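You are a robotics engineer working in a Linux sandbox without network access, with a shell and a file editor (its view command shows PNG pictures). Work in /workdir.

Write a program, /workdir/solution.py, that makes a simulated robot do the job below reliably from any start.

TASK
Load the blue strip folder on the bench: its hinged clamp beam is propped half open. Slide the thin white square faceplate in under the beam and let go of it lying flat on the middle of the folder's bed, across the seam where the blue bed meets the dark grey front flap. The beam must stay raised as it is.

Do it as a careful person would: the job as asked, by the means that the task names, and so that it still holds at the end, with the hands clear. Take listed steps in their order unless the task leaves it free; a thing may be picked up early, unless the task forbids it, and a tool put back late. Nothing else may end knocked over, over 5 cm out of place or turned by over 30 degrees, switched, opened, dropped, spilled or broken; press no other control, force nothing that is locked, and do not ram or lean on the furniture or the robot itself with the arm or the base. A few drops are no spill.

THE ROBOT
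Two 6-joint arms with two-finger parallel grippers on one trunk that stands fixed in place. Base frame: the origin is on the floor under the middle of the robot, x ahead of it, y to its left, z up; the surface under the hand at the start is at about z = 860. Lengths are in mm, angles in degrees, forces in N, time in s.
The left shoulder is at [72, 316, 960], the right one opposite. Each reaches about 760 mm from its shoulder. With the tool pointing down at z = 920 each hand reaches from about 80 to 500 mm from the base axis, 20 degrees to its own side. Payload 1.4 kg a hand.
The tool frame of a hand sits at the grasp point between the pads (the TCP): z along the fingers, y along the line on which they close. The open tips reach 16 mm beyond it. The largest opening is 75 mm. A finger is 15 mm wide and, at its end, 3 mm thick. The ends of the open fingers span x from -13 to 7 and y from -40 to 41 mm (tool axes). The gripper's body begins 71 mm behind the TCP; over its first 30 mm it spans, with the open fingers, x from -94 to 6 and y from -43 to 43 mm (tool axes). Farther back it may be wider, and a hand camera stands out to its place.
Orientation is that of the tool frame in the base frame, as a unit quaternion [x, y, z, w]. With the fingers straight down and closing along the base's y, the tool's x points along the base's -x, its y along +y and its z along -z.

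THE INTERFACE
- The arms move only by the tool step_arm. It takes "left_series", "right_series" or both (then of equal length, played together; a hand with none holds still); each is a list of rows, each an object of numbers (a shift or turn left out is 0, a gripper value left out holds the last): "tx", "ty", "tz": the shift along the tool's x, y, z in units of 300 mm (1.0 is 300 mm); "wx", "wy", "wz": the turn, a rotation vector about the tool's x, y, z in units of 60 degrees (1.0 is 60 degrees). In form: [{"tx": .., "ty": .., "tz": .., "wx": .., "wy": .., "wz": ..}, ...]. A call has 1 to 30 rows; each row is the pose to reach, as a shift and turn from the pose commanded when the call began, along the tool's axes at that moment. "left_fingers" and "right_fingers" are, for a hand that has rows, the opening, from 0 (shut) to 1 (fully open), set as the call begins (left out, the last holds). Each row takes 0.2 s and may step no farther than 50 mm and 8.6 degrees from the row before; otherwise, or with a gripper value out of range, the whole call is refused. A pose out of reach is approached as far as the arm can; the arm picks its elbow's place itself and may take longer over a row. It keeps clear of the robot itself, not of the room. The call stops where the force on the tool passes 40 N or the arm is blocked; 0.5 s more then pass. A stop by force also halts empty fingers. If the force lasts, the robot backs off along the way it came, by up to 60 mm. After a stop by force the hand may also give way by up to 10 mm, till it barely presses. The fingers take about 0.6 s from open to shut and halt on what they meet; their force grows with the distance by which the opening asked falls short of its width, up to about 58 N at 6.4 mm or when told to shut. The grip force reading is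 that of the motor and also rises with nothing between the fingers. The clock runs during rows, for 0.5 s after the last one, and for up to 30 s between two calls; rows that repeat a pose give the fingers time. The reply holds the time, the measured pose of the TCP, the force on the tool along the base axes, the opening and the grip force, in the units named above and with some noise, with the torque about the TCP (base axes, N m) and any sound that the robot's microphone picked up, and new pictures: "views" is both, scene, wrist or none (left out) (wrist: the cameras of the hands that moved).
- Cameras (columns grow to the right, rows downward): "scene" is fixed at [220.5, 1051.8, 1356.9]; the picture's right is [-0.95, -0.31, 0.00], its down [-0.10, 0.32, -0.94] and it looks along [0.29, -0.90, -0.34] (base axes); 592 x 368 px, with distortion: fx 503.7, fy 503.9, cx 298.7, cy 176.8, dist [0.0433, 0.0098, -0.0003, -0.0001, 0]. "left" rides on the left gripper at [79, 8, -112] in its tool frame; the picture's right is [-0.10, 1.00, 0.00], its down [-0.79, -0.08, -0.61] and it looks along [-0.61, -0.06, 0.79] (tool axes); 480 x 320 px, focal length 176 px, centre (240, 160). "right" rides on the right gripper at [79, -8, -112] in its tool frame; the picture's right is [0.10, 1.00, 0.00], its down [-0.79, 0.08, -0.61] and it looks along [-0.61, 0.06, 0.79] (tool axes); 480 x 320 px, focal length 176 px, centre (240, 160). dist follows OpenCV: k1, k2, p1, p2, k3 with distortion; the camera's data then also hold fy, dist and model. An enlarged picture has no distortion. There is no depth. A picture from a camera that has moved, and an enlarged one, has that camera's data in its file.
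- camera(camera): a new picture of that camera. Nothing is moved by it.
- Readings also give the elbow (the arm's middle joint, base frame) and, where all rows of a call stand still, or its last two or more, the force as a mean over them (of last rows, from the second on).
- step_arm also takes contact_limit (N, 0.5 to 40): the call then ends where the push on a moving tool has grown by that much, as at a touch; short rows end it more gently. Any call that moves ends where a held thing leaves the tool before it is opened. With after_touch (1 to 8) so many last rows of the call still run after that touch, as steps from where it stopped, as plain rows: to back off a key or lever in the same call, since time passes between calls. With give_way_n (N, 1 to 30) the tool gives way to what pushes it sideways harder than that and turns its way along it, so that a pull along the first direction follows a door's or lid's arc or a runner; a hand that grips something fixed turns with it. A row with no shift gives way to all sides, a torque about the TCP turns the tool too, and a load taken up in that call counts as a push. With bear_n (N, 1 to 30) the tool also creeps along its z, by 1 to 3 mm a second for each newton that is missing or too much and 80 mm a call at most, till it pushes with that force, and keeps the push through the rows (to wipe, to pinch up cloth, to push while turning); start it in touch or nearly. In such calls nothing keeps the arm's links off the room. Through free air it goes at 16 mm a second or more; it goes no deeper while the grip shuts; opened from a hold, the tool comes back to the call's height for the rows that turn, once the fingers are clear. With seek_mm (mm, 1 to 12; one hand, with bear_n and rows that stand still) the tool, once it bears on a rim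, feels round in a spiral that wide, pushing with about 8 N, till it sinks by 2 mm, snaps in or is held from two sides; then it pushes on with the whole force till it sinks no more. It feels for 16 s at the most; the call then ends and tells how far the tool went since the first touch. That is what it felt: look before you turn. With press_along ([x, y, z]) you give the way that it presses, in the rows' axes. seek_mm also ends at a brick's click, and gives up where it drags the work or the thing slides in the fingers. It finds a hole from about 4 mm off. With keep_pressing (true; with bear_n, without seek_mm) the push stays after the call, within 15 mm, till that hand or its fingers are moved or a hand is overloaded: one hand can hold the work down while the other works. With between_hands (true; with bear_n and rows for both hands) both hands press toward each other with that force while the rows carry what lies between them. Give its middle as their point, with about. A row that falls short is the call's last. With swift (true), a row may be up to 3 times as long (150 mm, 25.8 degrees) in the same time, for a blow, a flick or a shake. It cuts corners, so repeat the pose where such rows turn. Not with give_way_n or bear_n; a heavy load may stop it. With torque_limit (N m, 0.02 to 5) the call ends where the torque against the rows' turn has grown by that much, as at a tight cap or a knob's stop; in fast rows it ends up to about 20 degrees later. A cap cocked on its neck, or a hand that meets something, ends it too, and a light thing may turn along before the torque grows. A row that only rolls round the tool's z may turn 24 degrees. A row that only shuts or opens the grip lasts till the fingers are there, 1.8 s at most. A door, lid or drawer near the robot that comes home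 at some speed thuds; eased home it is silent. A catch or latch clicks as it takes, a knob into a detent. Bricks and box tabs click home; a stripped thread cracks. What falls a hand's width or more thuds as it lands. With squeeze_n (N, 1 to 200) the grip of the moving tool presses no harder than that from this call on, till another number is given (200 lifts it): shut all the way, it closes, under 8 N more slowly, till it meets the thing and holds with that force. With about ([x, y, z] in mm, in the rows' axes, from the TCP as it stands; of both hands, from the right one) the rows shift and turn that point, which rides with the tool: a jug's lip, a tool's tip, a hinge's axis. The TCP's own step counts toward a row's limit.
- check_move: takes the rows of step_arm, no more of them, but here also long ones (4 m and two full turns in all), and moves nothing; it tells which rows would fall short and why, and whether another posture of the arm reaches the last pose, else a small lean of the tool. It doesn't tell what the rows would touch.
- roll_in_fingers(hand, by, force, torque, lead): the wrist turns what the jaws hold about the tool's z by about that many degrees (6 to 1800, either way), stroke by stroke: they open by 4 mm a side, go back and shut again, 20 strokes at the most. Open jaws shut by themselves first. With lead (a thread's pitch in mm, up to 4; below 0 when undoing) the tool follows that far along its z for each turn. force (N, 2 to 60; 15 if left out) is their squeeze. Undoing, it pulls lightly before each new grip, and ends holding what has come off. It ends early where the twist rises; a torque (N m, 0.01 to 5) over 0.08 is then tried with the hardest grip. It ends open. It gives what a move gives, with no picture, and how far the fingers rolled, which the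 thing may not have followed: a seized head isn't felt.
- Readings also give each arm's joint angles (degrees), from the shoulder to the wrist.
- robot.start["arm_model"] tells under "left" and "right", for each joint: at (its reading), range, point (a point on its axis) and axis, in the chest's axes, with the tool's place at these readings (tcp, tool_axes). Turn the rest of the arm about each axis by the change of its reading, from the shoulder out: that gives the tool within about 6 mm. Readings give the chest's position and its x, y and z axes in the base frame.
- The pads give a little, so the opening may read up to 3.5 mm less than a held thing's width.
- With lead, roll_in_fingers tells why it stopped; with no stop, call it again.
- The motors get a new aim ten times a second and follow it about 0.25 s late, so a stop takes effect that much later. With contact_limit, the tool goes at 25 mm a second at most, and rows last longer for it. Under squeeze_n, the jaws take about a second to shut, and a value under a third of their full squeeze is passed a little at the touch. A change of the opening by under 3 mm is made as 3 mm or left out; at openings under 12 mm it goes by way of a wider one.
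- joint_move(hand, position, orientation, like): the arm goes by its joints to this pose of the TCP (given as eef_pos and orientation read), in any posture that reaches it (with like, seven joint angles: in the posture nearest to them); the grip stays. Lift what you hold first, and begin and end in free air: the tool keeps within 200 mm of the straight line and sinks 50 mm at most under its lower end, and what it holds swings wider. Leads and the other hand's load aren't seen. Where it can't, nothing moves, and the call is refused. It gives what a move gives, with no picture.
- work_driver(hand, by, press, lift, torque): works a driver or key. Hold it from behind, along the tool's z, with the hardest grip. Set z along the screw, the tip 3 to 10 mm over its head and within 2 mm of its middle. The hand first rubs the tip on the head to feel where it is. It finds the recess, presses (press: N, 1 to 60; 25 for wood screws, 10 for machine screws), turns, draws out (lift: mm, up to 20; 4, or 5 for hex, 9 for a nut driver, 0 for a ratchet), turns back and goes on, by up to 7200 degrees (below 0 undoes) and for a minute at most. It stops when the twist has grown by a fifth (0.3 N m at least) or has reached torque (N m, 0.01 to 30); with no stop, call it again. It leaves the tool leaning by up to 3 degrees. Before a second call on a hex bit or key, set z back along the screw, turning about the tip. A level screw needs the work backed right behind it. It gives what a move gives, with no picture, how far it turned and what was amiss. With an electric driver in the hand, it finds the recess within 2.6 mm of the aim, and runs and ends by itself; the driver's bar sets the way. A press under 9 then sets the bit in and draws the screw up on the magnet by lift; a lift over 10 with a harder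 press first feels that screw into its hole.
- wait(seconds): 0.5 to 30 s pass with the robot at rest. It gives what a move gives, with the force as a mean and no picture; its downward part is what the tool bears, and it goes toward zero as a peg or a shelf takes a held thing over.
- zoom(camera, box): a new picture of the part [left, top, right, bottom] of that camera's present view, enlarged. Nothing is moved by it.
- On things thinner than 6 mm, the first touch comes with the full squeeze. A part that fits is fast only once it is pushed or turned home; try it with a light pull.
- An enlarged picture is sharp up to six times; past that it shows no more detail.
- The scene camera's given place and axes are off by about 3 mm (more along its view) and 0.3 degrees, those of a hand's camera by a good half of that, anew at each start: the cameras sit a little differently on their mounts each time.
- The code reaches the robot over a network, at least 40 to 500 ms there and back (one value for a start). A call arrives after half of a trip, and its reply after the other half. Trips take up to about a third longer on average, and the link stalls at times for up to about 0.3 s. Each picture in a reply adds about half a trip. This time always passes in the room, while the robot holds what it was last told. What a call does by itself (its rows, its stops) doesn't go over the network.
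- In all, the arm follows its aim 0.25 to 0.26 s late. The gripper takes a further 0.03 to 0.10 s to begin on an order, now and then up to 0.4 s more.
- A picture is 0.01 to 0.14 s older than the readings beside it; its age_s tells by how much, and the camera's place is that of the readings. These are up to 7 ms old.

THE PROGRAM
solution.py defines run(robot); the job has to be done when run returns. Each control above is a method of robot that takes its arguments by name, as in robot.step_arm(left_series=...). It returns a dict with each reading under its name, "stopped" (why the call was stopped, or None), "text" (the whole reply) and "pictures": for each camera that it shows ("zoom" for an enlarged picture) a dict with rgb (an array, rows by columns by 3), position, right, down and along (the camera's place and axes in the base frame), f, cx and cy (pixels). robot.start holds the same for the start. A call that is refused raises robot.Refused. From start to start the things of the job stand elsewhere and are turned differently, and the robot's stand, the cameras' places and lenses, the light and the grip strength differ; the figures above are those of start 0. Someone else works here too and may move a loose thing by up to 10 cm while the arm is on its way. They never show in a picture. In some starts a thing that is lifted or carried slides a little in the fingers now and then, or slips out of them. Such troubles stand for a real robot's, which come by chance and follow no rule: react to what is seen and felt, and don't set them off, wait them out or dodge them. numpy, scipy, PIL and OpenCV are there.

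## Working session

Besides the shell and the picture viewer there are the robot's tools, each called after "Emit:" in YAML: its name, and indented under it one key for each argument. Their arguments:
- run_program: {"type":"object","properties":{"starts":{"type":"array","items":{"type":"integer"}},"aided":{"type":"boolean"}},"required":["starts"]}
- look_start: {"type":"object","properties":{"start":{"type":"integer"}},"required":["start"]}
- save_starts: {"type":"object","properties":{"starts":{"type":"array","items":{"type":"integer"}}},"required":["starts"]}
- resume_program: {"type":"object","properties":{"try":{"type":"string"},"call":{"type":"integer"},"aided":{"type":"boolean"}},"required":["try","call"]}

Start 0 reads:
clock: 0.0
left_eef_pos: [232.2, 609.3, 883.0]
left_orientation: [-0.001, 1.0, 0.003, -0.004]
left_force: [0.5, -0.5, 0.2]
left_ft_torque: [0.02, -0.01, -0.03]
left_grip_width: 75.0
left_finger_force: 0.2
left_joint angles: [-54.8, 26.2, 0.0, 94.6, 59.2, 90.6, -54.7]
left_elbow: [139.1, 411.9, 1196.9]
right_eef_pos: [307.5, -302.0, 884.6]
right_orientation: [0.0, 1.0, -0.003, 0.004]
right_force: [0.3, 0.1, 0.5]
right_ft_torque: [-0.04, 0.03, -0.02]
right_grip_width: 75.0
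right_finger_force: 0.1
right_joint angles: [-0.2, 7.9, 0.0, 118.3, 53.4, 90.3, -0.3]
right_elbow: [115.9, -299.9, 1220.9]
chest position: [0.0, -0.1, 959.9]
chest axes: [[1.0, 0.0, 0.0], [0.0, 1.0, 0.0], [0.0, 0.0, 1.0]]
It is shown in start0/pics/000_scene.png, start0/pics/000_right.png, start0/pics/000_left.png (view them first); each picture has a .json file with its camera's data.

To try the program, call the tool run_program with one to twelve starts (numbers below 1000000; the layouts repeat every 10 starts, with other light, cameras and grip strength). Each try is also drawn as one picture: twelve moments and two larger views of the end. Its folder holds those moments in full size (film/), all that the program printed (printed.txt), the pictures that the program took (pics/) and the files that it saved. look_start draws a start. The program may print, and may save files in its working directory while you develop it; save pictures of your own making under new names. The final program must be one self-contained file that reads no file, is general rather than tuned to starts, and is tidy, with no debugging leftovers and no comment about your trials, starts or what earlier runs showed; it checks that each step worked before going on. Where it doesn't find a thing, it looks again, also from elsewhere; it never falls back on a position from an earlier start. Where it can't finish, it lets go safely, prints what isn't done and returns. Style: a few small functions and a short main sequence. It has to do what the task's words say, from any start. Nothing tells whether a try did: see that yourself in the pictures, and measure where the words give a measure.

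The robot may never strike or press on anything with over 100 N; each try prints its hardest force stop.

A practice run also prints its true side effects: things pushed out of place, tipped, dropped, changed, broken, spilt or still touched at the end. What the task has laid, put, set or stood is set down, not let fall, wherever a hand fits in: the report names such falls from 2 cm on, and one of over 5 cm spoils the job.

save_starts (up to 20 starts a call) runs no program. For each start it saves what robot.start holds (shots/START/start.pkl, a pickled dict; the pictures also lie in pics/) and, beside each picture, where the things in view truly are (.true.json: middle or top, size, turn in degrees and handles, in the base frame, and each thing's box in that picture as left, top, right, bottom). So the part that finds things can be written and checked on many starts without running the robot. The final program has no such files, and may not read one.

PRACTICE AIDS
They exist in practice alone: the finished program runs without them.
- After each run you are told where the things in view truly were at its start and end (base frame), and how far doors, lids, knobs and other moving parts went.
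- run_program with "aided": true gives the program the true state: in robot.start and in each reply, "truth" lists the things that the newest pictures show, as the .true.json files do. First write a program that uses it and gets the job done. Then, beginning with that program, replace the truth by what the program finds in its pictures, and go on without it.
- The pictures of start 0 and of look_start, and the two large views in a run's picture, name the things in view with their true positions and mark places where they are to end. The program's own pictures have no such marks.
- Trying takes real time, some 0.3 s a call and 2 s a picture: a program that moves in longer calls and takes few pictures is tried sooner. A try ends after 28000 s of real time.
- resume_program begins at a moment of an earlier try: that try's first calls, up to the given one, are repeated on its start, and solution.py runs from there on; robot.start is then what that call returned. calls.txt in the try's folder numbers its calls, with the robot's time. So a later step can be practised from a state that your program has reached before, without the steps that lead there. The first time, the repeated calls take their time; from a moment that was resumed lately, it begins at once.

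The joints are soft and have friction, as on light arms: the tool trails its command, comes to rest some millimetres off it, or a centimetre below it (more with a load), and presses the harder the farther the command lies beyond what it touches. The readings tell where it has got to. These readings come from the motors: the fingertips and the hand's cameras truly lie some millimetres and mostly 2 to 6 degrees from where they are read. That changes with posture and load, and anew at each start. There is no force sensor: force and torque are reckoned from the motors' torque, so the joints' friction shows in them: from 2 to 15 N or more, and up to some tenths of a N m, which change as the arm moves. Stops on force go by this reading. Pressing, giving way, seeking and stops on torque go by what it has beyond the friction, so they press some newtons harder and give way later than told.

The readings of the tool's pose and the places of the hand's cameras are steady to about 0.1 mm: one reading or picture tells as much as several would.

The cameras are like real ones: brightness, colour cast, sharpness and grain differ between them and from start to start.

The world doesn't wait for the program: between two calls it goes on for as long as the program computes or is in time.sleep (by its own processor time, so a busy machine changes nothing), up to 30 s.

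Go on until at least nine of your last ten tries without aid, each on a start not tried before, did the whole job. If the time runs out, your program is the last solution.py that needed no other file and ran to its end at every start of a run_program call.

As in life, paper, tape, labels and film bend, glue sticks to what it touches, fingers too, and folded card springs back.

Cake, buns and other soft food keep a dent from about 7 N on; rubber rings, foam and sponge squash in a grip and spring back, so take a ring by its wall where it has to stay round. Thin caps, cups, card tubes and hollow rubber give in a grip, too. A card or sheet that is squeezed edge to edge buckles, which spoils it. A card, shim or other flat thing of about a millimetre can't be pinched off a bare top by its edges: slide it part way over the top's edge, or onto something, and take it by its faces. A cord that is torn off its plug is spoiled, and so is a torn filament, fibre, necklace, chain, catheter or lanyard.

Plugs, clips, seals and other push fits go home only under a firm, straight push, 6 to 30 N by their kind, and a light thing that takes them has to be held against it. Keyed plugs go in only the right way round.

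```bash
cd /workdir; ls -laR . | head -50; cat start0/pics/*.json; nproc; python3 -c "import cv2, scipy, numpy, sys; print(cv2.__version__, scipy.__version__, numpy.__version__, sys.version)"
```

```text
.:
total 16
drwxr-xr-x  4 agent agent 4096 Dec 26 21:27 .
drwxr-xr-x 22 root  root  4096 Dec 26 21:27 ..
drwxr-xr-x  2 agent agent 4096 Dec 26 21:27 pics
drwxr-xr-x  3 agent agent 4096 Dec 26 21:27 start0

./pics:
total 8
drwxr-xr-x 2 agent agent 4096 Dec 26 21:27 .
drwxr-xr-x 4 agent agent 4096 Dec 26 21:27 ..

./start0:
total 12
drwxr-xr-x 3 agent agent 4096 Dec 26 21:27 .
drwxr-xr-x 4 agent agent 4096 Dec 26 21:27 ..
drwxr-xr-x 2 agent agent 4096 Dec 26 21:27 pics

./start0/pics:
total 724
drwxr-xr-x 2 agent agent   4096 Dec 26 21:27 .
drwxr-xr-x 3 agent agent   4096 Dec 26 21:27 ..
-rw-r--r-- 1 agent agent    192 Jan  1  1970 000_left.json
-rw-r--r-- 1 agent agent 203851 Jan  1  1970 000_left.png
-rw-r--r-- 1 agent agent    194 Jan  1  1970 000_right.json
-rw-r--r-- 1 agent agent 165401 Jan  1  1970 000_right.png
-rw-r--r-- 1 agent agent    276 Jan  1  1970 000_scene.json
-rw-r--r-- 1 agent agent 345639 Jan  1  1970 000_scene.png
{"position": [154.4, 616.3, 996.3], "right": [0.0969, 0.9953, 0.0044], "down": [0.793, -0.0799, 0.6039], "along": [0.6015, -0.055, -0.797], "f": 175.9, "cx": 240.0, "cy": 160.0, "age_s": 0.02}{"position": [227.0, -310.1, 997.4], "right": [-0.0971, 0.9953, -0.0068], "down": [0.7828, 0.0806, 0.617], "along": [0.6146, 0.0545, -0.787], "f": 175.9, "cx": 240.0, "cy": 160.0, "age_s": 0.03}{"position": [220.5, 1051.8, 1356.9], "right": [-0.9509, -0.3094, 0.0], "down": [-0.1043, 0.3205, -0.9415], "along": [0.2913, -0.8953, -0.337], "f": 503.7, "cx": 298.7, "cy": 176.8, "fy": 503.9, "dist": [0.0433, 0.0098, -0.0003, -0.0001, 0], "model": "radial", "age_s":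 0.123}2
4.12.0 1.16.1 2.3.5 3.13.15 (main, Aug  5 2026, 12:25:43) [GCC 15.3.0]
```

View /workdir/start0/pics/000_scene.png

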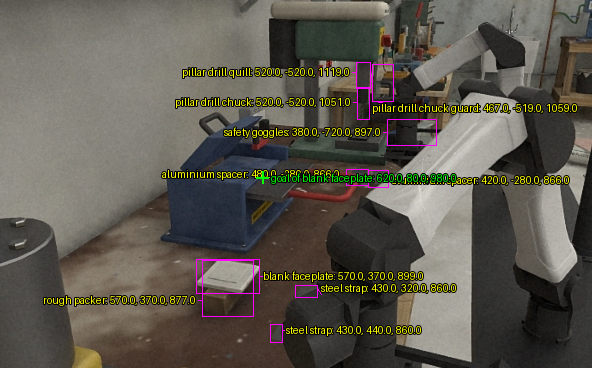

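View /workdir/start0/pics/000_right.png

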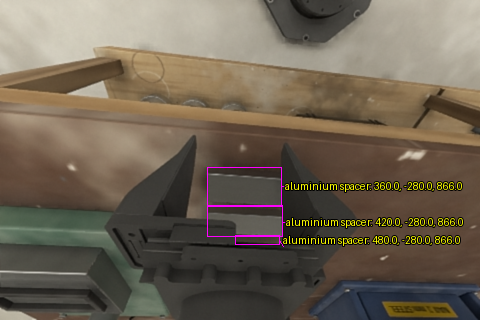

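View /workdir/start0/pics/000_left.png

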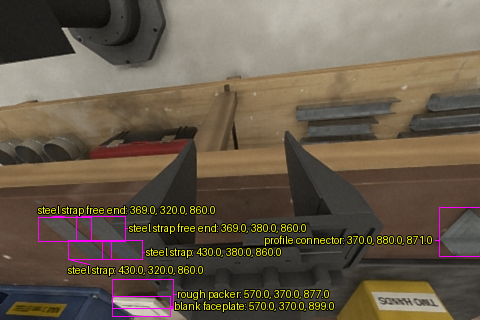

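Emit:
save_starts:
  starts: [0,1,2,3,4,5,6,7,8,9,10,11,12,13,14,15,16,17,18,19]

```text
shots/0: start.pkl, pics/000_scene.true.json, pics/000_right.true.json, pics/000_left.true.json
shots/1: start.pkl, pics/000_scene.true.json, pics/000_right.true.json, pics/000_left.true.json
shots/2: start.pkl, pics/000_scene.true.json, pics/000_right.true.json, pics/000_left.true.json
start 3: the simulator could not run this start; take another
shots/4: start.pkl, pics/000_scene.true.json, pics/000_right.true.json, pics/000_left.true.json
shots/5: start.pkl, pics/000_scene.true.json, pics/000_right.true.json, pics/000_left.true.json
shots/6: start.pkl, pics/000_scene.true.json, pics/000_right.true.json, pics/000_left.true.json
shots/7: start.pkl, pics/000_scene.true.json, pics/000_right.true.json, pics/000_left.true.json
shots/8: start.pkl, pics/000_scene.true.json, pics/000_right.true.json, pics/000_left.true.json
shots/9: start.pkl, pics/000_scene.true.json, pics/000_right.true.json, pics/000_left.true.json
shots/10: start.pkl, pics/000_scene.true.json, pics/000_right.true.json, pics/000_left.true.json
shots/11: start.pkl, pics/000_scene.true.json, pics/000_right.true.json, pics/000_left.true.json
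shots/12: start.pkl, pics/000_scene.true.json, pics/000_right.true.json, pics/000_left.true.json
start 13: the simulator could not run this start; take another
shots/14: start.pkl, pics/000_scene.true.json, pics/000_right.true.json, pics/000_left.true.json
shots/15: start.pkl, pics/000_scene.true.json, pics/000_right.true.json, pics/000_left.true.json
shots/16: start.pkl, pics/000_scene.true.json, pics/000_right.true.json, pics/000_left.true.json
shots/17: start.pkl, pics/000_scene.true.json, pics/000_right.true.json, pics/000_left.true.json
shots/18: start.pkl, pics/000_scene.true.json, pics/000_right.true.json, pics/000_left.true.json
shots/19: start.pkl, pics/000_scene.true.json, pics/000_right.true.json, pics/000_left.true.json
```

```bash
cd /workdir; ls shots/0 shots/0/pics; cat shots/0/pics/000_scene.true.json; echo; python3 -c "
import pickle
d=pickle.load(open('shots/0/start.pkl','rb'))
for k,v in d.items():
    if k=='pictures':
        for c,p in v.items(): print(c,{a:(b.shape if hasattr(b,'shape') else b) for a,b in p.items()})
    else: print(k,':',v)
"
```

```text
shots/0:
pics
start.pkl

shots/0/pics:
000_left.json
000_left.png
000_left.true.json
000_right.json
000_right.png
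000_right.true.json
000_scene.json
000_scene.png
000_scene.true.json
{"time_s": 0.0, "things": [{"name": "blank faceplate", "centre": [570.0, 370.0, 899.0], "size": [82.0, 82.0, 9.0], "yaw": 90.0, "tilt": 0, "foot_top_z": [895.0, 904.0], "box": [196, 259, 259, 293]}, {"name": "folder bed", "top": [620.0, 80.0, 980.0], "size": [48.0, 132.0], "yaw": 90.0}, {"name": "aluminium spacer", "centre": [360.0, -280.0, 866.0], "size": [100.0, 40.0, 12.0], "yaw": -90.0, "tilt": 0, "foot_top_z": [860.0, 872.0]}, {"name": "aluminium spacer", "centre": [420.0, -280.0, 866.0], "size": [100.0, 40.0, 12.0], "yaw": -90.0, "tilt": 0, "foot_top_z": [860.0, 872.0], "box": [368, 170, 388, 187]}, {"name": "aluminium spacer", "centre": [480.0, -280.0, 866.0], "size": [100.0, 40.0, 12.0], "yaw": -90.0, "tilt": 0, "foot_top_z": [860.0, 872.0], "box": [346, 169, 368, 185]}, {"name": "steel strap", "centre": [430.0, 440.0, 860.0], "size": [40.0, 59.0, 1.0], "yaw": -90.0, "tilt": 0, "foot_top_z": [860.0, 861.0], "box": [270, 324, 282, 342]}, {"name": "steel strap free end", "centre": [369.0, 380.0, 860.0], "moves": "turns", "axis": [0.0, 1.0, 0.0], "pivot": [400.0, 380.0, 860.0], "now": 0.0, "shut_open": [0.0, 110.0]}, {"name": "steel strap", "centre": [430.0, 380.0, 860.0], "size": [40.0, 59.0, 1.0], "yaw": -90.0, "tilt": 0, "foot_top_z": [860.0, 861.0]}, {"name": "steel strap free end", "centre": [369.0, 320.0, 860.0], "moves": "turns", "axis": [0.0, 1.0, 0.0], "pivot": [400.0, 320.0, 860.0], "now": 0.0, "shut_open": [0.0, 110.0]}, {"name": "profile connector", "centre": [370.0, 880.0, 871.0], "size": [110.0, 58.0, 22.0], "yaw": -90.0, "tilt": 0, "foot_top_z": [860.0, 882.0]}, {"name": "pillar drill chuck guard", "centre": [467.0, -519.0, 1059.0], "handles": [[437.0, -555.0, 1055.0]], "moves": "turns",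 "axis": [0.0, 0.0, -1.0], "pivot": [474.0, -460.0, 1060.0], "now": 0.0, "shut_open": [0.0, 110.0], "box": [372, 64, 393, 101]}, {"name": "steel strap", "centre": [430.0, 320.0, 860.0], "size": [40.0, 59.0, 1.0], "yaw": -90.0, "tilt": 0, "foot_top_z": [860.0, 861.0], "box": [295, 285, 317, 297]}, {"name": "pillar drill chuck", "centre": [520.0, -520.0, 1051.0], "moves": "turns", "axis": [0.0, 0.0, 1.0], "pivot": [520.0, -520.0, 1060.0], "now": 0.0, "shut_open": [0.0, 360.0], "box": [357, 87, 369, 119]}, {"name": "pillar drill quill", "centre": [520.0, -520.0, 1119.0], "moves": "slides", "axis": [0.0, 0.0, -1.0], "now": -0.0, "shut_open": [0.0, 65.0], "box": [356, 62, 370, 88]}, {"name": "rough packer", "centre": [570.0, 370.0, 877.0], "size": [40.0, 120.0, 35.0], "yaw": 180.0, "tilt": 0, "foot_top_z": [860.0, 895.0], "box": [202, 260, 253, 316]}, {"name": "safety goggles", "centre": [380.0, -720.0, 897.0], "size": [164.0, 159.0, 76.0], "yaw": -100.0, "tilt": 1, "foot_top_z": [859.0, 936.0], "box": [387, 119, 436, 145]}]}
stopped : None
text : clock: 0.0
left_eef_pos: [232.2, 609.3, 883.0]
left_orientation: [-0.001, 1.0, 0.003, -0.004]
left_force: [0.5, -0.5, 0.2]
left_ft_torque: [0.02, -0.01, -0.03]
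left_grip_width: 75.0
left_finger_force: 0.2
left_joint angles: [-54.8, 26.2, 0.0, 94.6, 59.2, 90.6, -54.7]
left_elbow: [139.1, 411.9, 1196.9]
right_eef_pos: [307.5, -302.0, 884.6]
right_orientation: [0.0, 1.0, -0.003, 0.004]
right_force: [0.3, 0.1, 0.5]
right_ft_torque: [-0.04, 0.03, -0.02]
right_grip_width: 75.0
right_finger_force: 0.1
right_joint angles: [-0.2, 7.9, 0.0, 118.3, 53.4, 90.3, -0.3]
right_elbow: [115.9, -299.9, 1220.9]
chest position: [0.0, -0.1, 959.9]
chest axes: [[1.0, 0.0, 0.0], [0.0, 1.0, 0.0], [0.0, 0.0, 1.0]]
clock : 0.0
left_eef_pos : [232.2, 609.3, 883.0]
left_orientation : [-0.001, 1.0, 0.003, -0.004]
left_force : [0.5, -0.5, 0.2]
left_ft_torque : [0.02, -0.01, -0.03]
left_grip_width : 75.0
left_finger_force : 0.2
left_joint angles : [-54.8, 26.2, 0.0, 94.6, 59.2, 90.6, -54.7]
left_elbow : [139.1, 411.9, 1196.9]
right_eef_pos : [307.5, -302.0, 884.6]
right_orientation : [0.0, 1.0, -0.003, 0.004]
right_force : [0.3, 0.1, 0.5]
right_ft_torque : [-0.04, 0.03, -0.02]
right_grip_width : 75.0
right_finger_force : 0.1
right_joint angles : [-0.2, 7.9, 0.0, 118.3, 53.4, 90.3, -0.3]
right_elbow : [115.9, -299.9, 1220.9]
chest position : [0.0, -0.1, 959.9]
chest axes : [[1.0, 0.0, 0.0], [0.0, 1.0, 0.0], [0.0, 0.0, 1.0]]
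scene {'position': (3,), 'right': (3,), 'down': (3,), 'along': (3,), 'f': 503.7, 'cx': 298.7, 'cy': 176.8, 'fy': 503.9, 'dist': (5,), 'model': 'radial', 'age_s': 0.123, 'rgb': (368, 592, 3)}
right {'position': (3,), 'right': (3,), 'down': (3,), 'along': (3,), 'f': 175.9, 'cx': 240.0, 'cy': 160.0, 'age_s': 0.03, 'rgb': (320, 480, 3)}
left {'position': (3,), 'right': (3,), 'down': (3,), 'along': (3,), 'f': 175.9, 'cx': 240.0, 'cy': 160.0, 'age_s': 0.02, 'rgb': (320, 480, 3)}
arm_model : {'left': {'at': [-54.79, 26.2, 0.0, 94.63, 59.23, 90.62, -54.69], 'range': [[-148.0, 173.0], [-88.0, 118.0], [0.0, 0.0], [2.0, 175.0], [-88.0, 88.0], [2.0, 178.0], [-118.0, 118.0]], 'point': [[60.0, 300.0, -40.9], [71.6, 316.3, 0.0], [71.6, 316.3, 0.0], [138.8, 411.5, 236.9], [277.8, 608.6, 162.9], [300.5, 640.8, 88.8], [277.4, 608.7, 53.6]], 'axis': [[0.0, 0.0, -1.0], [-0.817, 0.5766, 0.0], [0.0, 0.0, 0.0], [-0.817, 0.5766, 0.0], [-0.817, 0.5766, 0.0], [0.5766, 0.817, -0.001], [0.0093, -0.0054, 0.9999]], 'slides': [False, False, False, False, False, False, False], 'tcp': [232.2, 609.3, -77.0], 'tool_axes': [[-1.0, -0.0016, 0.0093], [-0.0016, 1.0, 0.0054], [-0.0093, 0.0054, -0.9999]]}, 'right': {'at': [-0.22, 7.94, 0.0, 118.25, 53.4, 90.34, -0.26], 'range': [[-148.0, 173.0], [-88.0, 118.0], [0.0, 0.0], [2.0, 175.0], [-88.0, 88.0], [2.0, 178.0], [-118.0, 118.0]], 'point': [[60.0, -300.0, -40.9], [80.0, -300.1, 0.0], [80.0, -300.1, 0.0], [116.4, -300.2, 261.5], [349.6, -301.1, 165.2], [389.6, -301.3, 91.5], [350.4, -301.3, 56.0]], 'axis': [[0.0, 0.0, 1.0], [0.0039, 1.0, 0.0], [0.0, 0.0, 0.0], [0.0039, 1.0, 0.0], [0.0039, 1.0, 0.0], [-1.0, 0.0039, -0.0073], [0.0072, -0.006, -1.0]], 'slides': [False, False, False, False, False, False, False], 'tcp': [307.4, -302.1, -75.4], 'tool_axes': [[-1.0,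 -0.0006, -0.0072], [-0.0006, 1.0, -0.006], [0.0072, -0.006, -1.0]]}}
```

```bash
cd /workdir; python3 -c "
import pickle,json,glob,cv2,numpy as np
ims=[]
for s in [0,1,2,4,5,6,7,8,9,10,11,12,14,15,16,17,18,19]:
    d=pickle.load(open(f'shots/{s}/start.pkl','rb'))
    t=json.load(open(f'shots/{s}/pics/000_scene.true.json'))
    p=d['pictures']['scene']
    print(s,p['position'],p['along'],p['f'],d['left_eef_pos'],d['right_eef_pos'],d['chest position'])
    ims.append(p['rgb'])
    tt=t if isinstance(t,list) else t.get('things',t)
    for o in tt:
        n=o['name'] if isinstance(o,dict) else o
        if any(k in n for k in ['face','pack','fold','goal','beam']): print('   ',o)
g=np.vstack([np.hstack(ims[i*3:i*3+3]) for i in range(3)])
cv2.imwrite('pics/grid0.png',g[:,:,::-1])
g=np.vstack([np.hstack(ims[9+i*3:9+i*3+3]) for i in range(3)])
cv2.imwrite('pics/grid1.png',g[:,:,::-1])
"
```

```text
0 [ 220.5 1051.8 1356.9] [ 0.2913 -0.8953 -0.337 ] 503.7 [232.2, 609.3, 883.0] [307.5, -302.0, 884.6] [0.0, -0.1, 959.9]
    {'name': 'blank faceplate', 'centre': [570.0, 370.0, 899.0], 'size': [82.0, 82.0, 9.0], 'yaw': 90.0, 'tilt': 0, 'foot_top_z': [895.0, 904.0], 'box': [196, 259, 259, 293]}
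    {'name': 'folder bed', 'top': [620.0, 80.0, 980.0], 'size': [48.0, 132.0], 'yaw': 90.0}
    {'name': 'rough packer', 'centre': [570.0, 370.0, 877.0], 'size': [40.0, 120.0, 35.0], 'yaw': 180.0, 'tilt': 0, 'foot_top_z': [860.0, 895.0], 'box': [202, 260, 253, 316]}
1 [-609.3 1181.3 1297.7] [ 0.6788 -0.7149 -0.168 ] 503.7 [396.6, 303.2, 885.2] [307.3, -300.3, 884.5] [0.1, 0.3, 960.1]
    {'name': 'blank faceplate', 'centre': [620.0, 320.0, 899.0], 'size': [82.0, 82.0, 9.0], 'yaw': 90.0, 'tilt': 0, 'foot_top_z': [895.0, 904.0], 'box': [182, 220, 219, 231]}
    {'name': 'folder bed', 'top': [670.0, 30.0, 980.0], 'size': [48.0, 132.0], 'yaw': 90.0}
    {'name': 'rough packer', 'centre': [620.0, 320.0, 877.0], 'size': [40.0, 120.0, 35.0], 'yaw': 180.0, 'tilt': 0, 'foot_top_z': [860.0, 895.0], 'box': [181, 227, 221, 244]}
    {'name': 'strip folder apron', 'centre': [602.0, 30.0, 973.0], 'handles': [[470.0, 30.0, 972.0]], 'moves': 'turns', 'axis': [0.0, 1.0, 0.0], 'pivot': [670.0, 30.0, 980.0], 'now': -0.0, 'shut_open': [0.0, 100.0], 'box': [253, 180, 316, 199]}
2 [ 339.2  872.9 1242.8] [ 0.2714 -0.9227 -0.2737] 503.7 [397.9, 302.5, 886.1] [306.8, -300.3, 884.9] [0.1, -0.1, 960.0]
    {'name': 'blank faceplate', 'centre': [620.0, 320.0, 899.0], 'size': [82.0, 82.0, 9.0], 'yaw': 90.0, 'tilt': 0, 'foot_top_z': [895.0, 904.0], 'box': [173, 276, 253, 318]}
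    {'name': 'folder bed', 'top': [670.0, 30.0, 980.0], 'size': [48.0, 132.0], 'yaw': 90.0}
    {'name': 'rough packer', 'centre': [620.0, 320.0, 877.0], 'size': [40.0, 120.0, 35.0], 'yaw': 180.0, 'tilt': 0, 'foot_top_z': [860.0, 895.0], 'box': [179, 277, 245, 349]}
    {'name': 'strip folder apron', 'centre': [602.0, 30.0, 973.0], 'handles': [[470.0, 30.0, 972.0]], 'moves': 'turns', 'axis': [0.0, 1.0, 0.0], 'pivot': [670.0, 30.0, 980.0], 'now': -0.0, 'shut_open': [0.0, 100.0], 'box': [235, 170, 324, 208]}
4 [ 124.8 -683.2 1396. ] [ 0.4016  0.7629 -0.5066] 400.8 [397.1, 301.0, 885.3] [306.3, -302.3, 884.3] [-0.1, -0.1, 960.0]
    {'name': 'blank faceplate', 'centre': [620.0, 320.0, 899.0], 'size': [82.0, 82.0, 9.0], 'yaw': 90.0, 'tilt': 0, 'foot_top_z': [895.0, 904.0], 'box': [273, 122, 309, 139]}
    {'name': 'folder bed', 'top': [670.0, 30.0, 980.0], 'size': [48.0, 132.0], 'yaw': 90.0}
    {'name': 'rough packer', 'centre': [620.0, 320.0, 877.0], 'size': [40.0, 120.0, 35.0], 'yaw': 180.0, 'tilt': 0, 'foot_top_z': [860.0, 895.0], 'box': [276, 124, 305, 150]}
    {'name': 'strip folder apron', 'centre': [602.0, 30.0, 973.0], 'handles': [[470.0, 30.0, 972.0]], 'moves': 'turns', 'axis': [0.0, 1.0, 0.0], 'pivot': [670.0, 30.0, 980.0], 'now': -0.0, 'shut_open': [0.0, 100.0], 'box': [286, 124, 389, 172]}
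5 [-362.2  857.4 1287.1] [ 0.6985 -0.6724 -0.2448] 503.7 [396.8, 300.3, 885.3] [305.9, -299.2, 884.0] [0.0, -0.1, 960.1]
    {'name': 'blank faceplate', 'centre': [620.0, 320.0, 899.0], 'size': [82.0, 82.0, 9.0], 'yaw': 90.0, 'tilt': 0, 'foot_top_z': [895.0, 904.0], 'box': [143, 216, 188, 236]}
    {'name': 'folder bed', 'top': [670.0, 30.0, 980.0], 'size': [48.0, 132.0], 'yaw': 90.0}
    {'name': 'rough packer', 'centre': [620.0, 320.0, 877.0], 'size': [40.0, 120.0, 35.0], 'yaw': 180.0, 'tilt': 0, 'foot_top_z': [860.0, 895.0], 'box': [139, 220, 196, 251]}
    {'name': 'strip folder apron', 'centre': [602.0, 30.0, 973.0], 'handles': [[470.0, 30.0, 972.0]], 'moves': 'turns', 'axis': [0.0, 1.0, 0.0], 'pivot': [670.0, 30.0, 980.0], 'now': -0.0, 'shut_open': [0.0, 100.0], 'box': [237, 161, 313, 191]}
6 [ 503.5  899.1 1212. ] [ 0.0804 -0.9667 -0.243 ] 503.7 [396.5, 298.4, 887.7] [305.4, -298.1, 884.5] [0.0, -0.1, 960.0]
    {'name': 'blank faceplate', 'centre': [620.0, 320.0, 899.0], 'size': [82.0, 82.0, 9.0], 'yaw': 90.0, 'tilt': 0, 'foot_top_z': [895.0, 904.0], 'box': [207, 285, 282, 323]}
    {'name': 'folder bed', 'top': [670.0, 30.0, 980.0], 'size': [48.0, 132.0], 'yaw': 90.0}
    {'name': 'rough packer', 'centre': [620.0, 320.0, 877.0], 'size': [40.0, 120.0, 35.0], 'yaw': 180.0, 'tilt': 0, 'foot_top_z': [860.0, 895.0], 'box': [220, 285, 265, 359]}
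    {'name': 'strip folder apron', 'centre': [602.0, 30.0, 973.0], 'handles': [[470.0, 30.0, 972.0]], 'moves': 'turns', 'axis': [0.0, 1.0, 0.0], 'pivot': [670.0, 30.0, 980.0], 'now': -0.0, 'shut_open': [0.0, 100.0], 'box': [241, 170, 365, 211]}
7 [  55.  1388.6 1393.7] [ 0.2896 -0.896  -0.3366] 503.7 [232.6, 609.3, 883.4] [306.9, -302.3, 884.3] [0.0, 0.1, 960.2]
    {'name': 'blank faceplate', 'centre': [570.0, 370.0, 899.0], 'size': [82.0, 82.0, 9.0], 'yaw': 90.0, 'tilt': 0, 'foot_top_z': [895.0, 904.0], 'box': [206, 204, 250, 223]}
    {'name': 'folder bed', 'top': [620.0, 80.0, 980.0], 'size': [48.0, 132.0], 'yaw': 90.0}
8 [ 421.5  849.1 1369.4] [ 0.1634 -0.8858 -0.4343] 487.8 [398.6, 300.9, 885.5] [307.2, -302.2, 884.6] [0.1, 0.0, 960.0]
    {'name': 'blank faceplate', 'centre': [620.0, 320.0, 899.0], 'size': [82.0, 82.0, 9.0], 'yaw': 90.0, 'tilt': 0, 'foot_top_z': [895.0, 904.0], 'box': [193, 279, 264, 326]}
    {'name': 'folder bed', 'top': [670.0, 30.0, 980.0], 'size': [48.0, 132.0], 'yaw': 90.0}
    {'name': 'rough packer', 'centre': [620.0, 320.0, 877.0], 'size': [40.0, 120.0, 35.0], 'yaw': 180.0, 'tilt': 0, 'foot_top_z': [860.0, 895.0], 'box': [203, 277, 254, 354]}
    {'name': 'strip folder apron', 'centre': [602.0, 30.0, 973.0], 'handles': [[470.0, 30.0, 972.0]], 'moves': 'turns', 'axis': [0.0, 1.0, 0.0], 'pivot': [670.0, 30.0, 980.0], 'now': -0.0, 'shut_open': [0.0, 100.0], 'box': [235, 145, 332, 203]}
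9 [ 682.7 1047.2 1390.2] [-0.1968 -0.8997 -0.3895] 503.7 [233.6, 608.7, 882.8] [307.3, -298.8, 884.4] [-0.1, 0.0, 959.9]
    {'name': 'blank faceplate', 'centre': [570.0, 370.0, 899.0], 'size': [82.0, 82.0, 9.0], 'yaw': 90.0, 'tilt': 0, 'foot_top_z': [895.0, 904.0], 'box': [248, 271, 306, 310]}
    {'name': 'folder bed', 'top': [620.0, 80.0, 980.0], 'size': [48.0, 132.0], 'yaw': 90.0}
    {'name': 'rough packer', 'centre': [570.0, 370.0, 877.0], 'size': [40.0, 120.0, 35.0], 'yaw': 180.0, 'tilt': 0, 'foot_top_z': [860.0, 895.0], 'box': [259, 271, 296, 335]}
10 [ 271.2 1384.5 1516. ] [ 0.1671 -0.9147 -0.368 ] 503.7 [232.2, 609.4, 883.1] [307.9, -298.6, 884.7] [0.1, 0.1, 959.9]
    {'name': 'blank faceplate', 'centre': [570.0, 370.0, 899.0], 'size': [82.0, 82.0, 9.0], 'yaw': 90.0, 'tilt': 0, 'foot_top_z': [895.0, 904.0], 'box': [227, 243, 269, 267]}
    {'name': 'folder bed', 'top': [620.0, 80.0, 980.0], 'size': [48.0, 132.0], 'yaw': 90.0}
11 [ 423.3  851.4 1363.7] [ 0.1617 -0.8893 -0.4277] 488.7 [396.8, 302.9, 885.4] [307.4, -299.4, 884.7] [0.1, 0.0, 959.9]
    {'name': 'blank faceplate', 'centre': [620.0, 320.0, 899.0], 'size': [82.0, 82.0, 9.0], 'yaw': 90.0, 'tilt': 0, 'foot_top_z': [895.0, 904.0], 'box': [191, 276, 263, 323]}
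    {'name': 'folder bed', 'top': [670.0, 30.0, 980.0], 'size': [48.0, 132.0], 'yaw': 90.0}
    {'name': 'rough packer', 'centre': [620.0, 320.0, 877.0], 'size': [40.0, 120.0, 35.0], 'yaw': 180.0, 'tilt': 0, 'foot_top_z': [860.0, 895.0], 'box': [201, 275, 253, 352]}
    {'name': 'strip folder apron', 'centre': [602.0, 30.0, 973.0], 'handles': [[470.0, 30.0, 972.0]], 'moves': 'turns', 'axis': [0.0, 1.0, 0.0], 'pivot': [670.0, 30.0, 980.0], 'now': -0.0, 'shut_open': [0.0, 100.0], 'box': [233, 142, 345, 200]}
12 [ 209.8 -727.  1388.2] [ 0.3268  0.8048 -0.4955] 408.3 [398.0, 300.1, 885.8] [306.7, -301.7, 884.6] [-0.0, -0.1, 960.1]
    {'name': 'blank faceplate', 'centre': [620.0, 320.0, 899.0], 'size': [82.0, 82.0, 9.0], 'yaw': 90.0, 'tilt': 0, 'foot_top_z': [895.0, 904.0], 'box': [277, 123, 309, 140]}
    {'name': 'folder bed', 'top': [670.0, 30.0, 980.0], 'size': [48.0, 132.0], 'yaw': 90.0}
    {'name': 'rough packer', 'centre': [620.0, 320.0, 877.0], 'size': [40.0, 120.0, 35.0], 'yaw': 180.0, 'tilt': 0, 'foot_top_z': [860.0, 895.0], 'box': [282, 135, 309, 152]}
    {'name': 'strip folder apron', 'centre': [602.0, 30.0, 973.0], 'handles': [[470.0, 30.0, 972.0]], 'moves': 'turns', 'axis': [0.0, 1.0, 0.0], 'pivot': [670.0, 30.0, 980.0], 'now': -0.0, 'shut_open': [0.0, 100.0], 'box': [269, 126, 384, 175]}
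14 [ -49.   691.1 1184.6] [ 0.7787 -0.5924 -0.2065] 503.7 [396.6, 297.4, 885.1] [305.8, -298.0, 884.2] [-0.1, 0.0, 959.9]
    {'name': 'blank faceplate', 'centre': [620.0, 320.0, 899.0], 'size': [82.0, 82.0, 9.0], 'yaw': 90.0, 'tilt': 0, 'foot_top_z': [895.0, 904.0], 'box': [196, 241, 258, 270]}
    {'name': 'folder bed', 'top': [670.0, 30.0, 980.0], 'size': [48.0, 132.0], 'yaw': 90.0}
    {'name': 'rough packer', 'centre': [620.0, 320.0, 877.0], 'size': [40.0, 120.0, 35.0], 'yaw': 180.0, 'tilt': 0, 'foot_top_z': [860.0, 895.0], 'box': [191, 247, 268, 292]}
    {'name': 'strip folder apron', 'centre': [602.0, 30.0, 973.0], 'handles': [[470.0, 30.0, 972.0]], 'moves': 'turns', 'axis': [0.0, 1.0, 0.0], 'pivot': [670.0, 30.0, 980.0], 'now': -0.0, 'shut_open': [0.0, 100.0], 'box': [337, 171, 452, 211]}
15 [ 219.2 -729.6 1389.4] [ 0.3185  0.8075 -0.4965] 408.4 [396.6, 301.0, 885.4] [306.4, -302.1, 884.5] [0.1, -0.1, 959.9]
    {'name': 'blank faceplate', 'centre': [620.0, 320.0, 899.0], 'size': [82.0, 82.0, 9.0], 'yaw': 90.0, 'tilt': 0, 'foot_top_z': [895.0, 904.0], 'box': [276, 122, 307, 138]}
    {'name': 'folder bed', 'top': [670.0, 30.0, 980.0], 'size': [48.0, 132.0], 'yaw': 90.0}
    {'name': 'rough packer', 'centre': [620.0, 320.0, 877.0], 'size': [40.0, 120.0, 35.0], 'yaw': 180.0, 'tilt': 0, 'foot_top_z': [860.0, 895.0], 'box': [280, 133, 306, 150]}
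    {'name': 'strip folder apron', 'centre': [602.0, 30.0, 973.0], 'handles': [[470.0, 30.0, 972.0]], 'moves': 'turns', 'axis': [0.0, 1.0, 0.0], 'pivot': [670.0, 30.0, 980.0], 'now': -0.0, 'shut_open': [0.0, 100.0], 'box': [266, 125, 379, 174]}
16 [ 302.6  827.9 1365.5] [ 0.3084 -0.8494 -0.4283] 484.0 [396.8, 300.5, 887.3] [305.6, -302.5, 884.5] [0.1, 0.0, 959.9]
    {'name': 'blank faceplate', 'centre': [620.0, 320.0, 899.0], 'size': [82.0, 82.0, 9.0], 'yaw': 90.0, 'tilt': 0, 'foot_top_z': [895.0, 904.0], 'box': [176, 267, 250, 315]}
    {'name': 'folder bed', 'top': [670.0, 30.0, 980.0], 'size': [48.0, 132.0], 'yaw': 90.0}
    {'name': 'rough packer', 'centre': [620.0, 320.0, 877.0], 'size': [40.0, 120.0, 35.0], 'yaw': 180.0, 'tilt': 0, 'foot_top_z': [860.0, 895.0], 'box': [182, 267, 244, 340]}
    {'name': 'strip folder apron', 'centre': [602.0, 30.0, 973.0], 'handles': [[470.0, 30.0, 972.0]], 'moves': 'turns', 'axis': [0.0, 1.0, 0.0], 'pivot': [670.0, 30.0, 980.0], 'now': -0.0, 'shut_open': [0.0, 100.0], 'box': [238, 143, 362, 198]}
17 [-431.7  526.4 1284.4] [ 0.8825 -0.3456 -0.3191] 494.1 [232.4, 609.2, 883.3] [307.0, -302.5, 884.5] [-0.2, -0.1, 960.1]
    {'name': 'blank faceplate', 'centre': [570.0, 370.0, 899.0], 'size': [82.0, 82.0, 9.0], 'yaw': 90.0, 'tilt': 0, 'foot_top_z': [895.0, 904.0], 'box': [178, 189, 223, 210]}
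    {'name': 'folder bed', 'top': [620.0, 80.0, 980.0], 'size': [48.0, 132.0], 'yaw': 90.0}
    {'name': 'rough packer', 'centre': [570.0, 370.0, 877.0], 'size': [40.0, 120.0, 35.0], 'yaw': 180.0, 'tilt': 0, 'foot_top_z': [860.0, 895.0], 'box': [170, 195, 230, 223]}
18 [ 371.8 1206.7 1391.9] [ 0.1584 -0.9357 -0.3151] 503.7 [398.2, 299.2, 885.2] [306.8, -298.5, 884.1] [-0.0, 0.1, 960.1]
    {'name': 'blank faceplate', 'centre': [620.0, 320.0, 899.0], 'size': [82.0, 82.0, 9.0], 'yaw': 90.0, 'tilt': 0, 'foot_top_z': [895.0, 904.0], 'box': [225, 253, 275, 277]}
    {'name': 'folder bed', 'top': [670.0, 30.0, 980.0], 'size': [48.0, 132.0], 'yaw': 90.0}
    {'name': 'rough packer', 'centre': [620.0, 320.0, 877.0], 'size': [40.0, 120.0, 35.0], 'yaw': 180.0, 'tilt': 0, 'foot_top_z': [860.0, 895.0], 'box': [233, 253, 267, 298]}
    {'name': 'strip folder apron', 'centre': [602.0, 30.0, 973.0], 'handles': [[470.0, 30.0, 972.0]], 'moves': 'turns', 'axis': [0.0, 1.0, 0.0], 'pivot': [670.0, 30.0, 980.0], 'now': -0.0, 'shut_open': [0.0, 100.0], 'box': [252, 168, 323, 202]}
19 [ 109.1 1318.9 1590.1] [ 0.2799 -0.8225 -0.4951] 503.7 [233.5, 608.6, 882.6] [307.1, -298.4, 884.3] [-0.0, -0.1, 960.0]
    {'name': 'blank faceplate', 'centre': [570.0, 370.0, 899.0], 'size': [82.0, 82.0, 9.0], 'yaw': 90.0, 'tilt': 0, 'foot_top_z': [895.0, 904.0], 'box': [223, 197, 266, 222]}
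    {'name': 'folder bed', 'top': [620.0, 80.0, 980.0], 'size': [48.0, 132.0], 'yaw': 90.0}
```

View /workdir/pics/grid0.png

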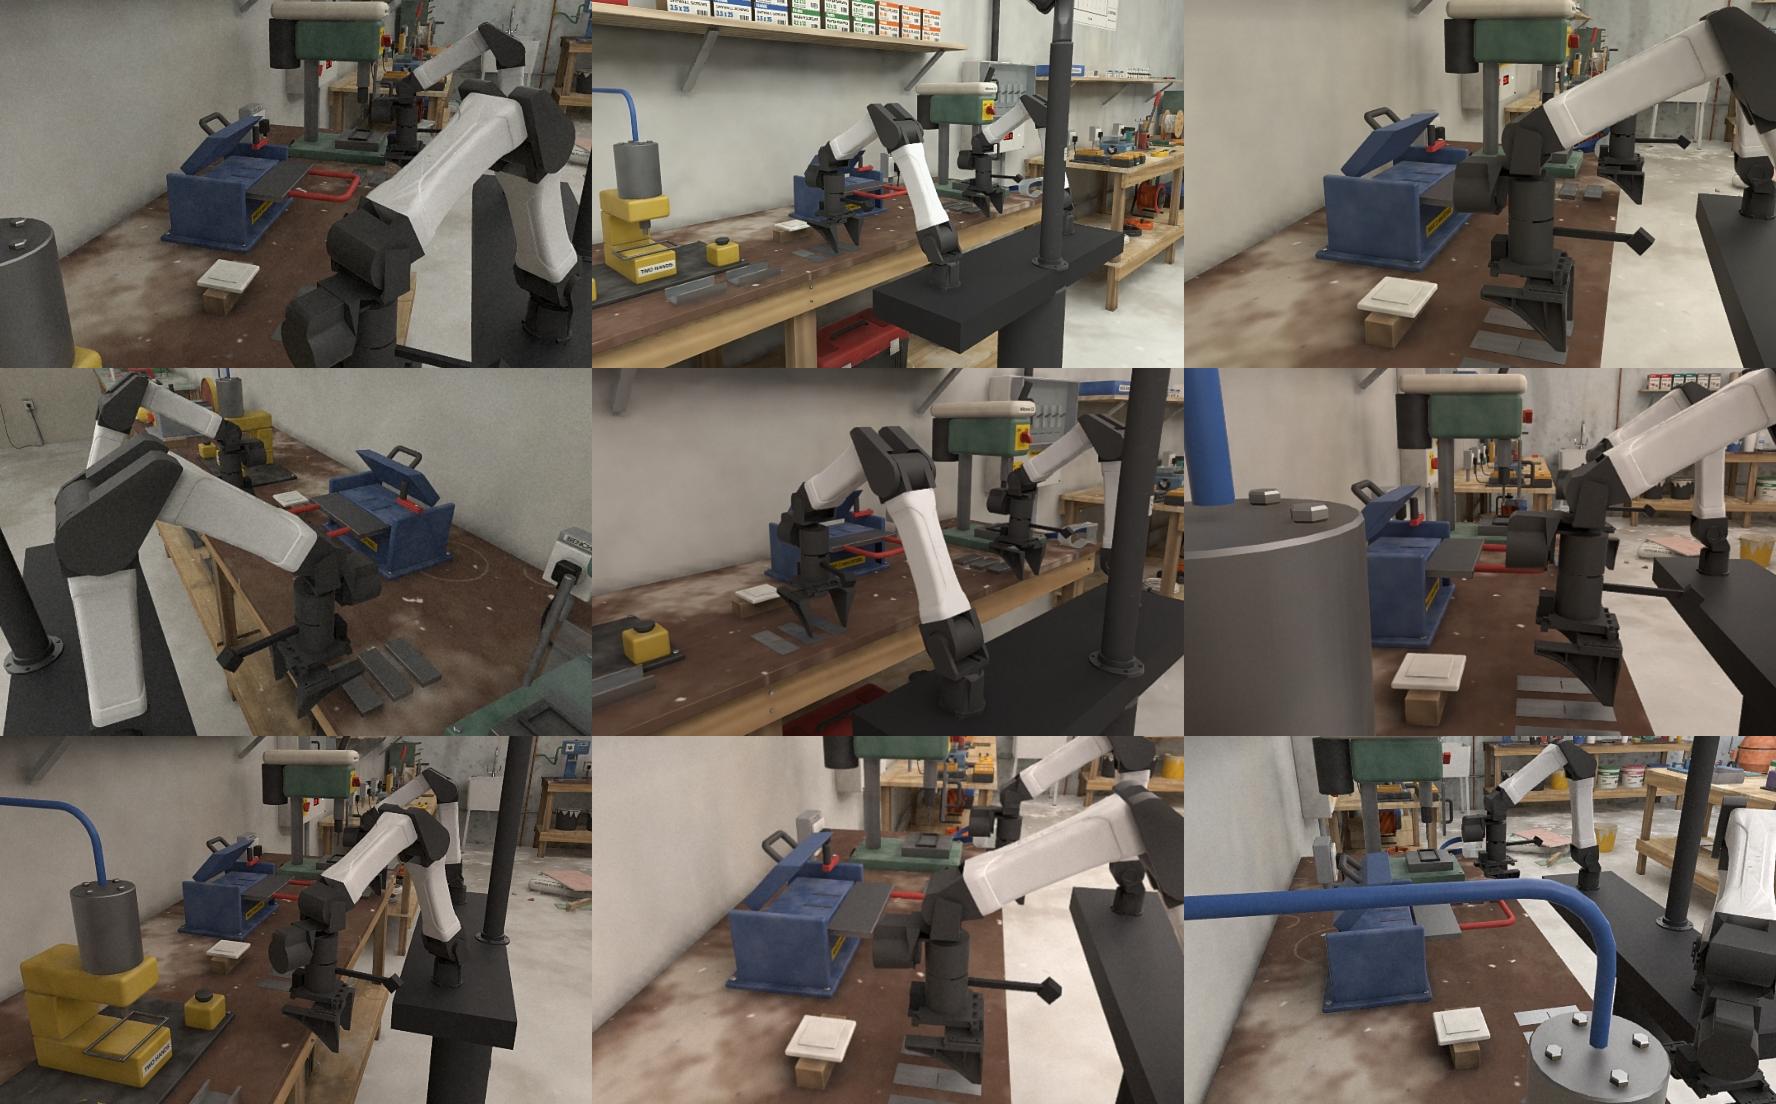

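View /workdir/pics/grid1.png

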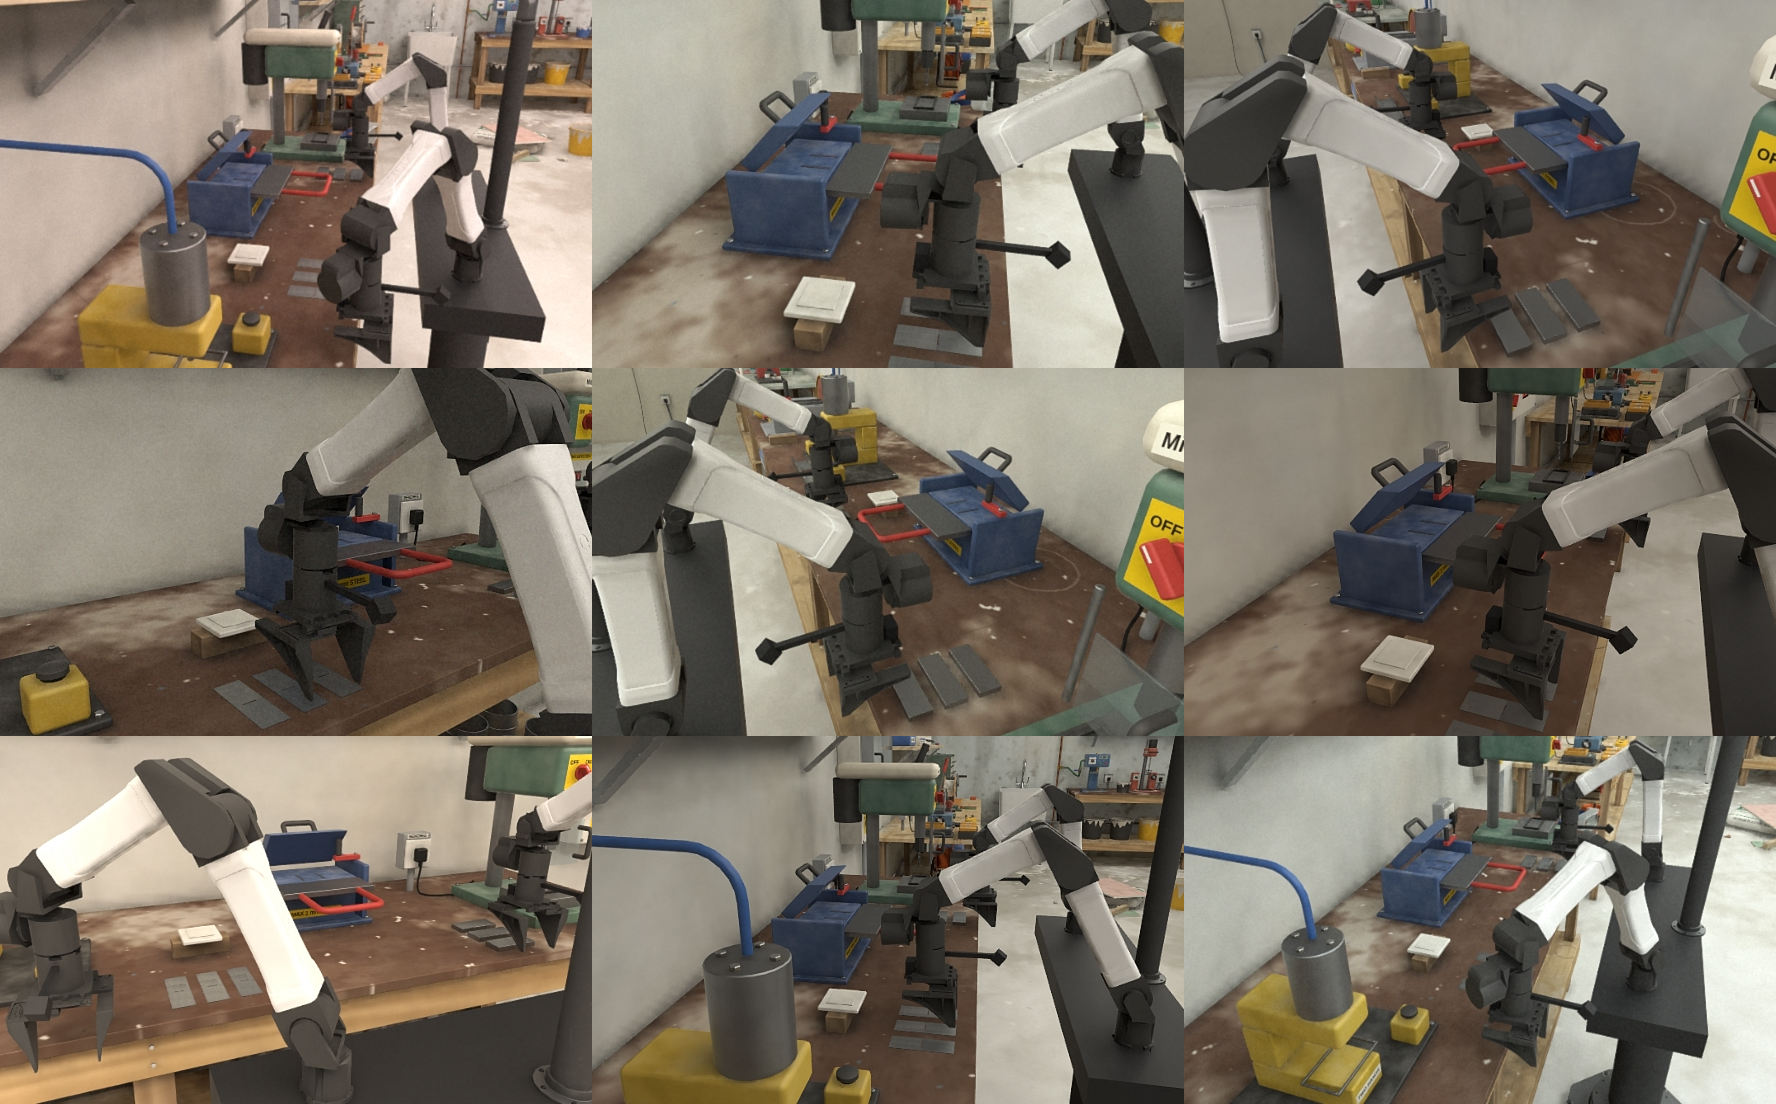

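```bash
cd /workdir; cat > solution.py <<'EOF'
import numpy as np, cv2, pickle
def proj(p, X):
    d = np.asarray(X, float) - p['position']
    z = d @ p['along']
    return np.array([p['cx'] + p['f'] * (d @ p['right']) / z, p['cy'] + p['f'] * (d @ p['down']) / z]), z
def run(robot):
    s = robot.start
    p = s['pictures']['scene']
    T = {t['name']: t for t in s['truth']} if isinstance(s['truth'], list) else {t['name']: t for t in s['truth']['things']}
    print(T.keys())
    out = []
    for X, half in ((T['blank faceplate']['centre'], 90), (np.array(T['folder bed']['top']) + [-30, 0, 0], 240), (np.array(T['folder bed']['top']) + [0, 0, 30], 130), (np.array(s['left_eef_pos']) + [30, 0, 70], 160)):
        uv, z = proj(p, X)
        h = half * p['f'] / z
        box = [int(max(0, uv[0] - h)), int(max(0, uv[1] - h * .62)), int(min(592, uv[0] + h)), int(min(368, uv[1] + h * .62))]
        try:
            r = robot.zoom(camera='scene', box=box)
            out.append(r['pictures']['zoom'])
            print(box, r['text'], {k: (v.shape if k == 'rgb' else v) for k, v in r['pictures']['zoom'].items()})
        except Exception as e:
            print('err', e)
    pickle.dump(out, open('zooms.pkl', 'wb'))
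EOF
```

```text
(no output)
```

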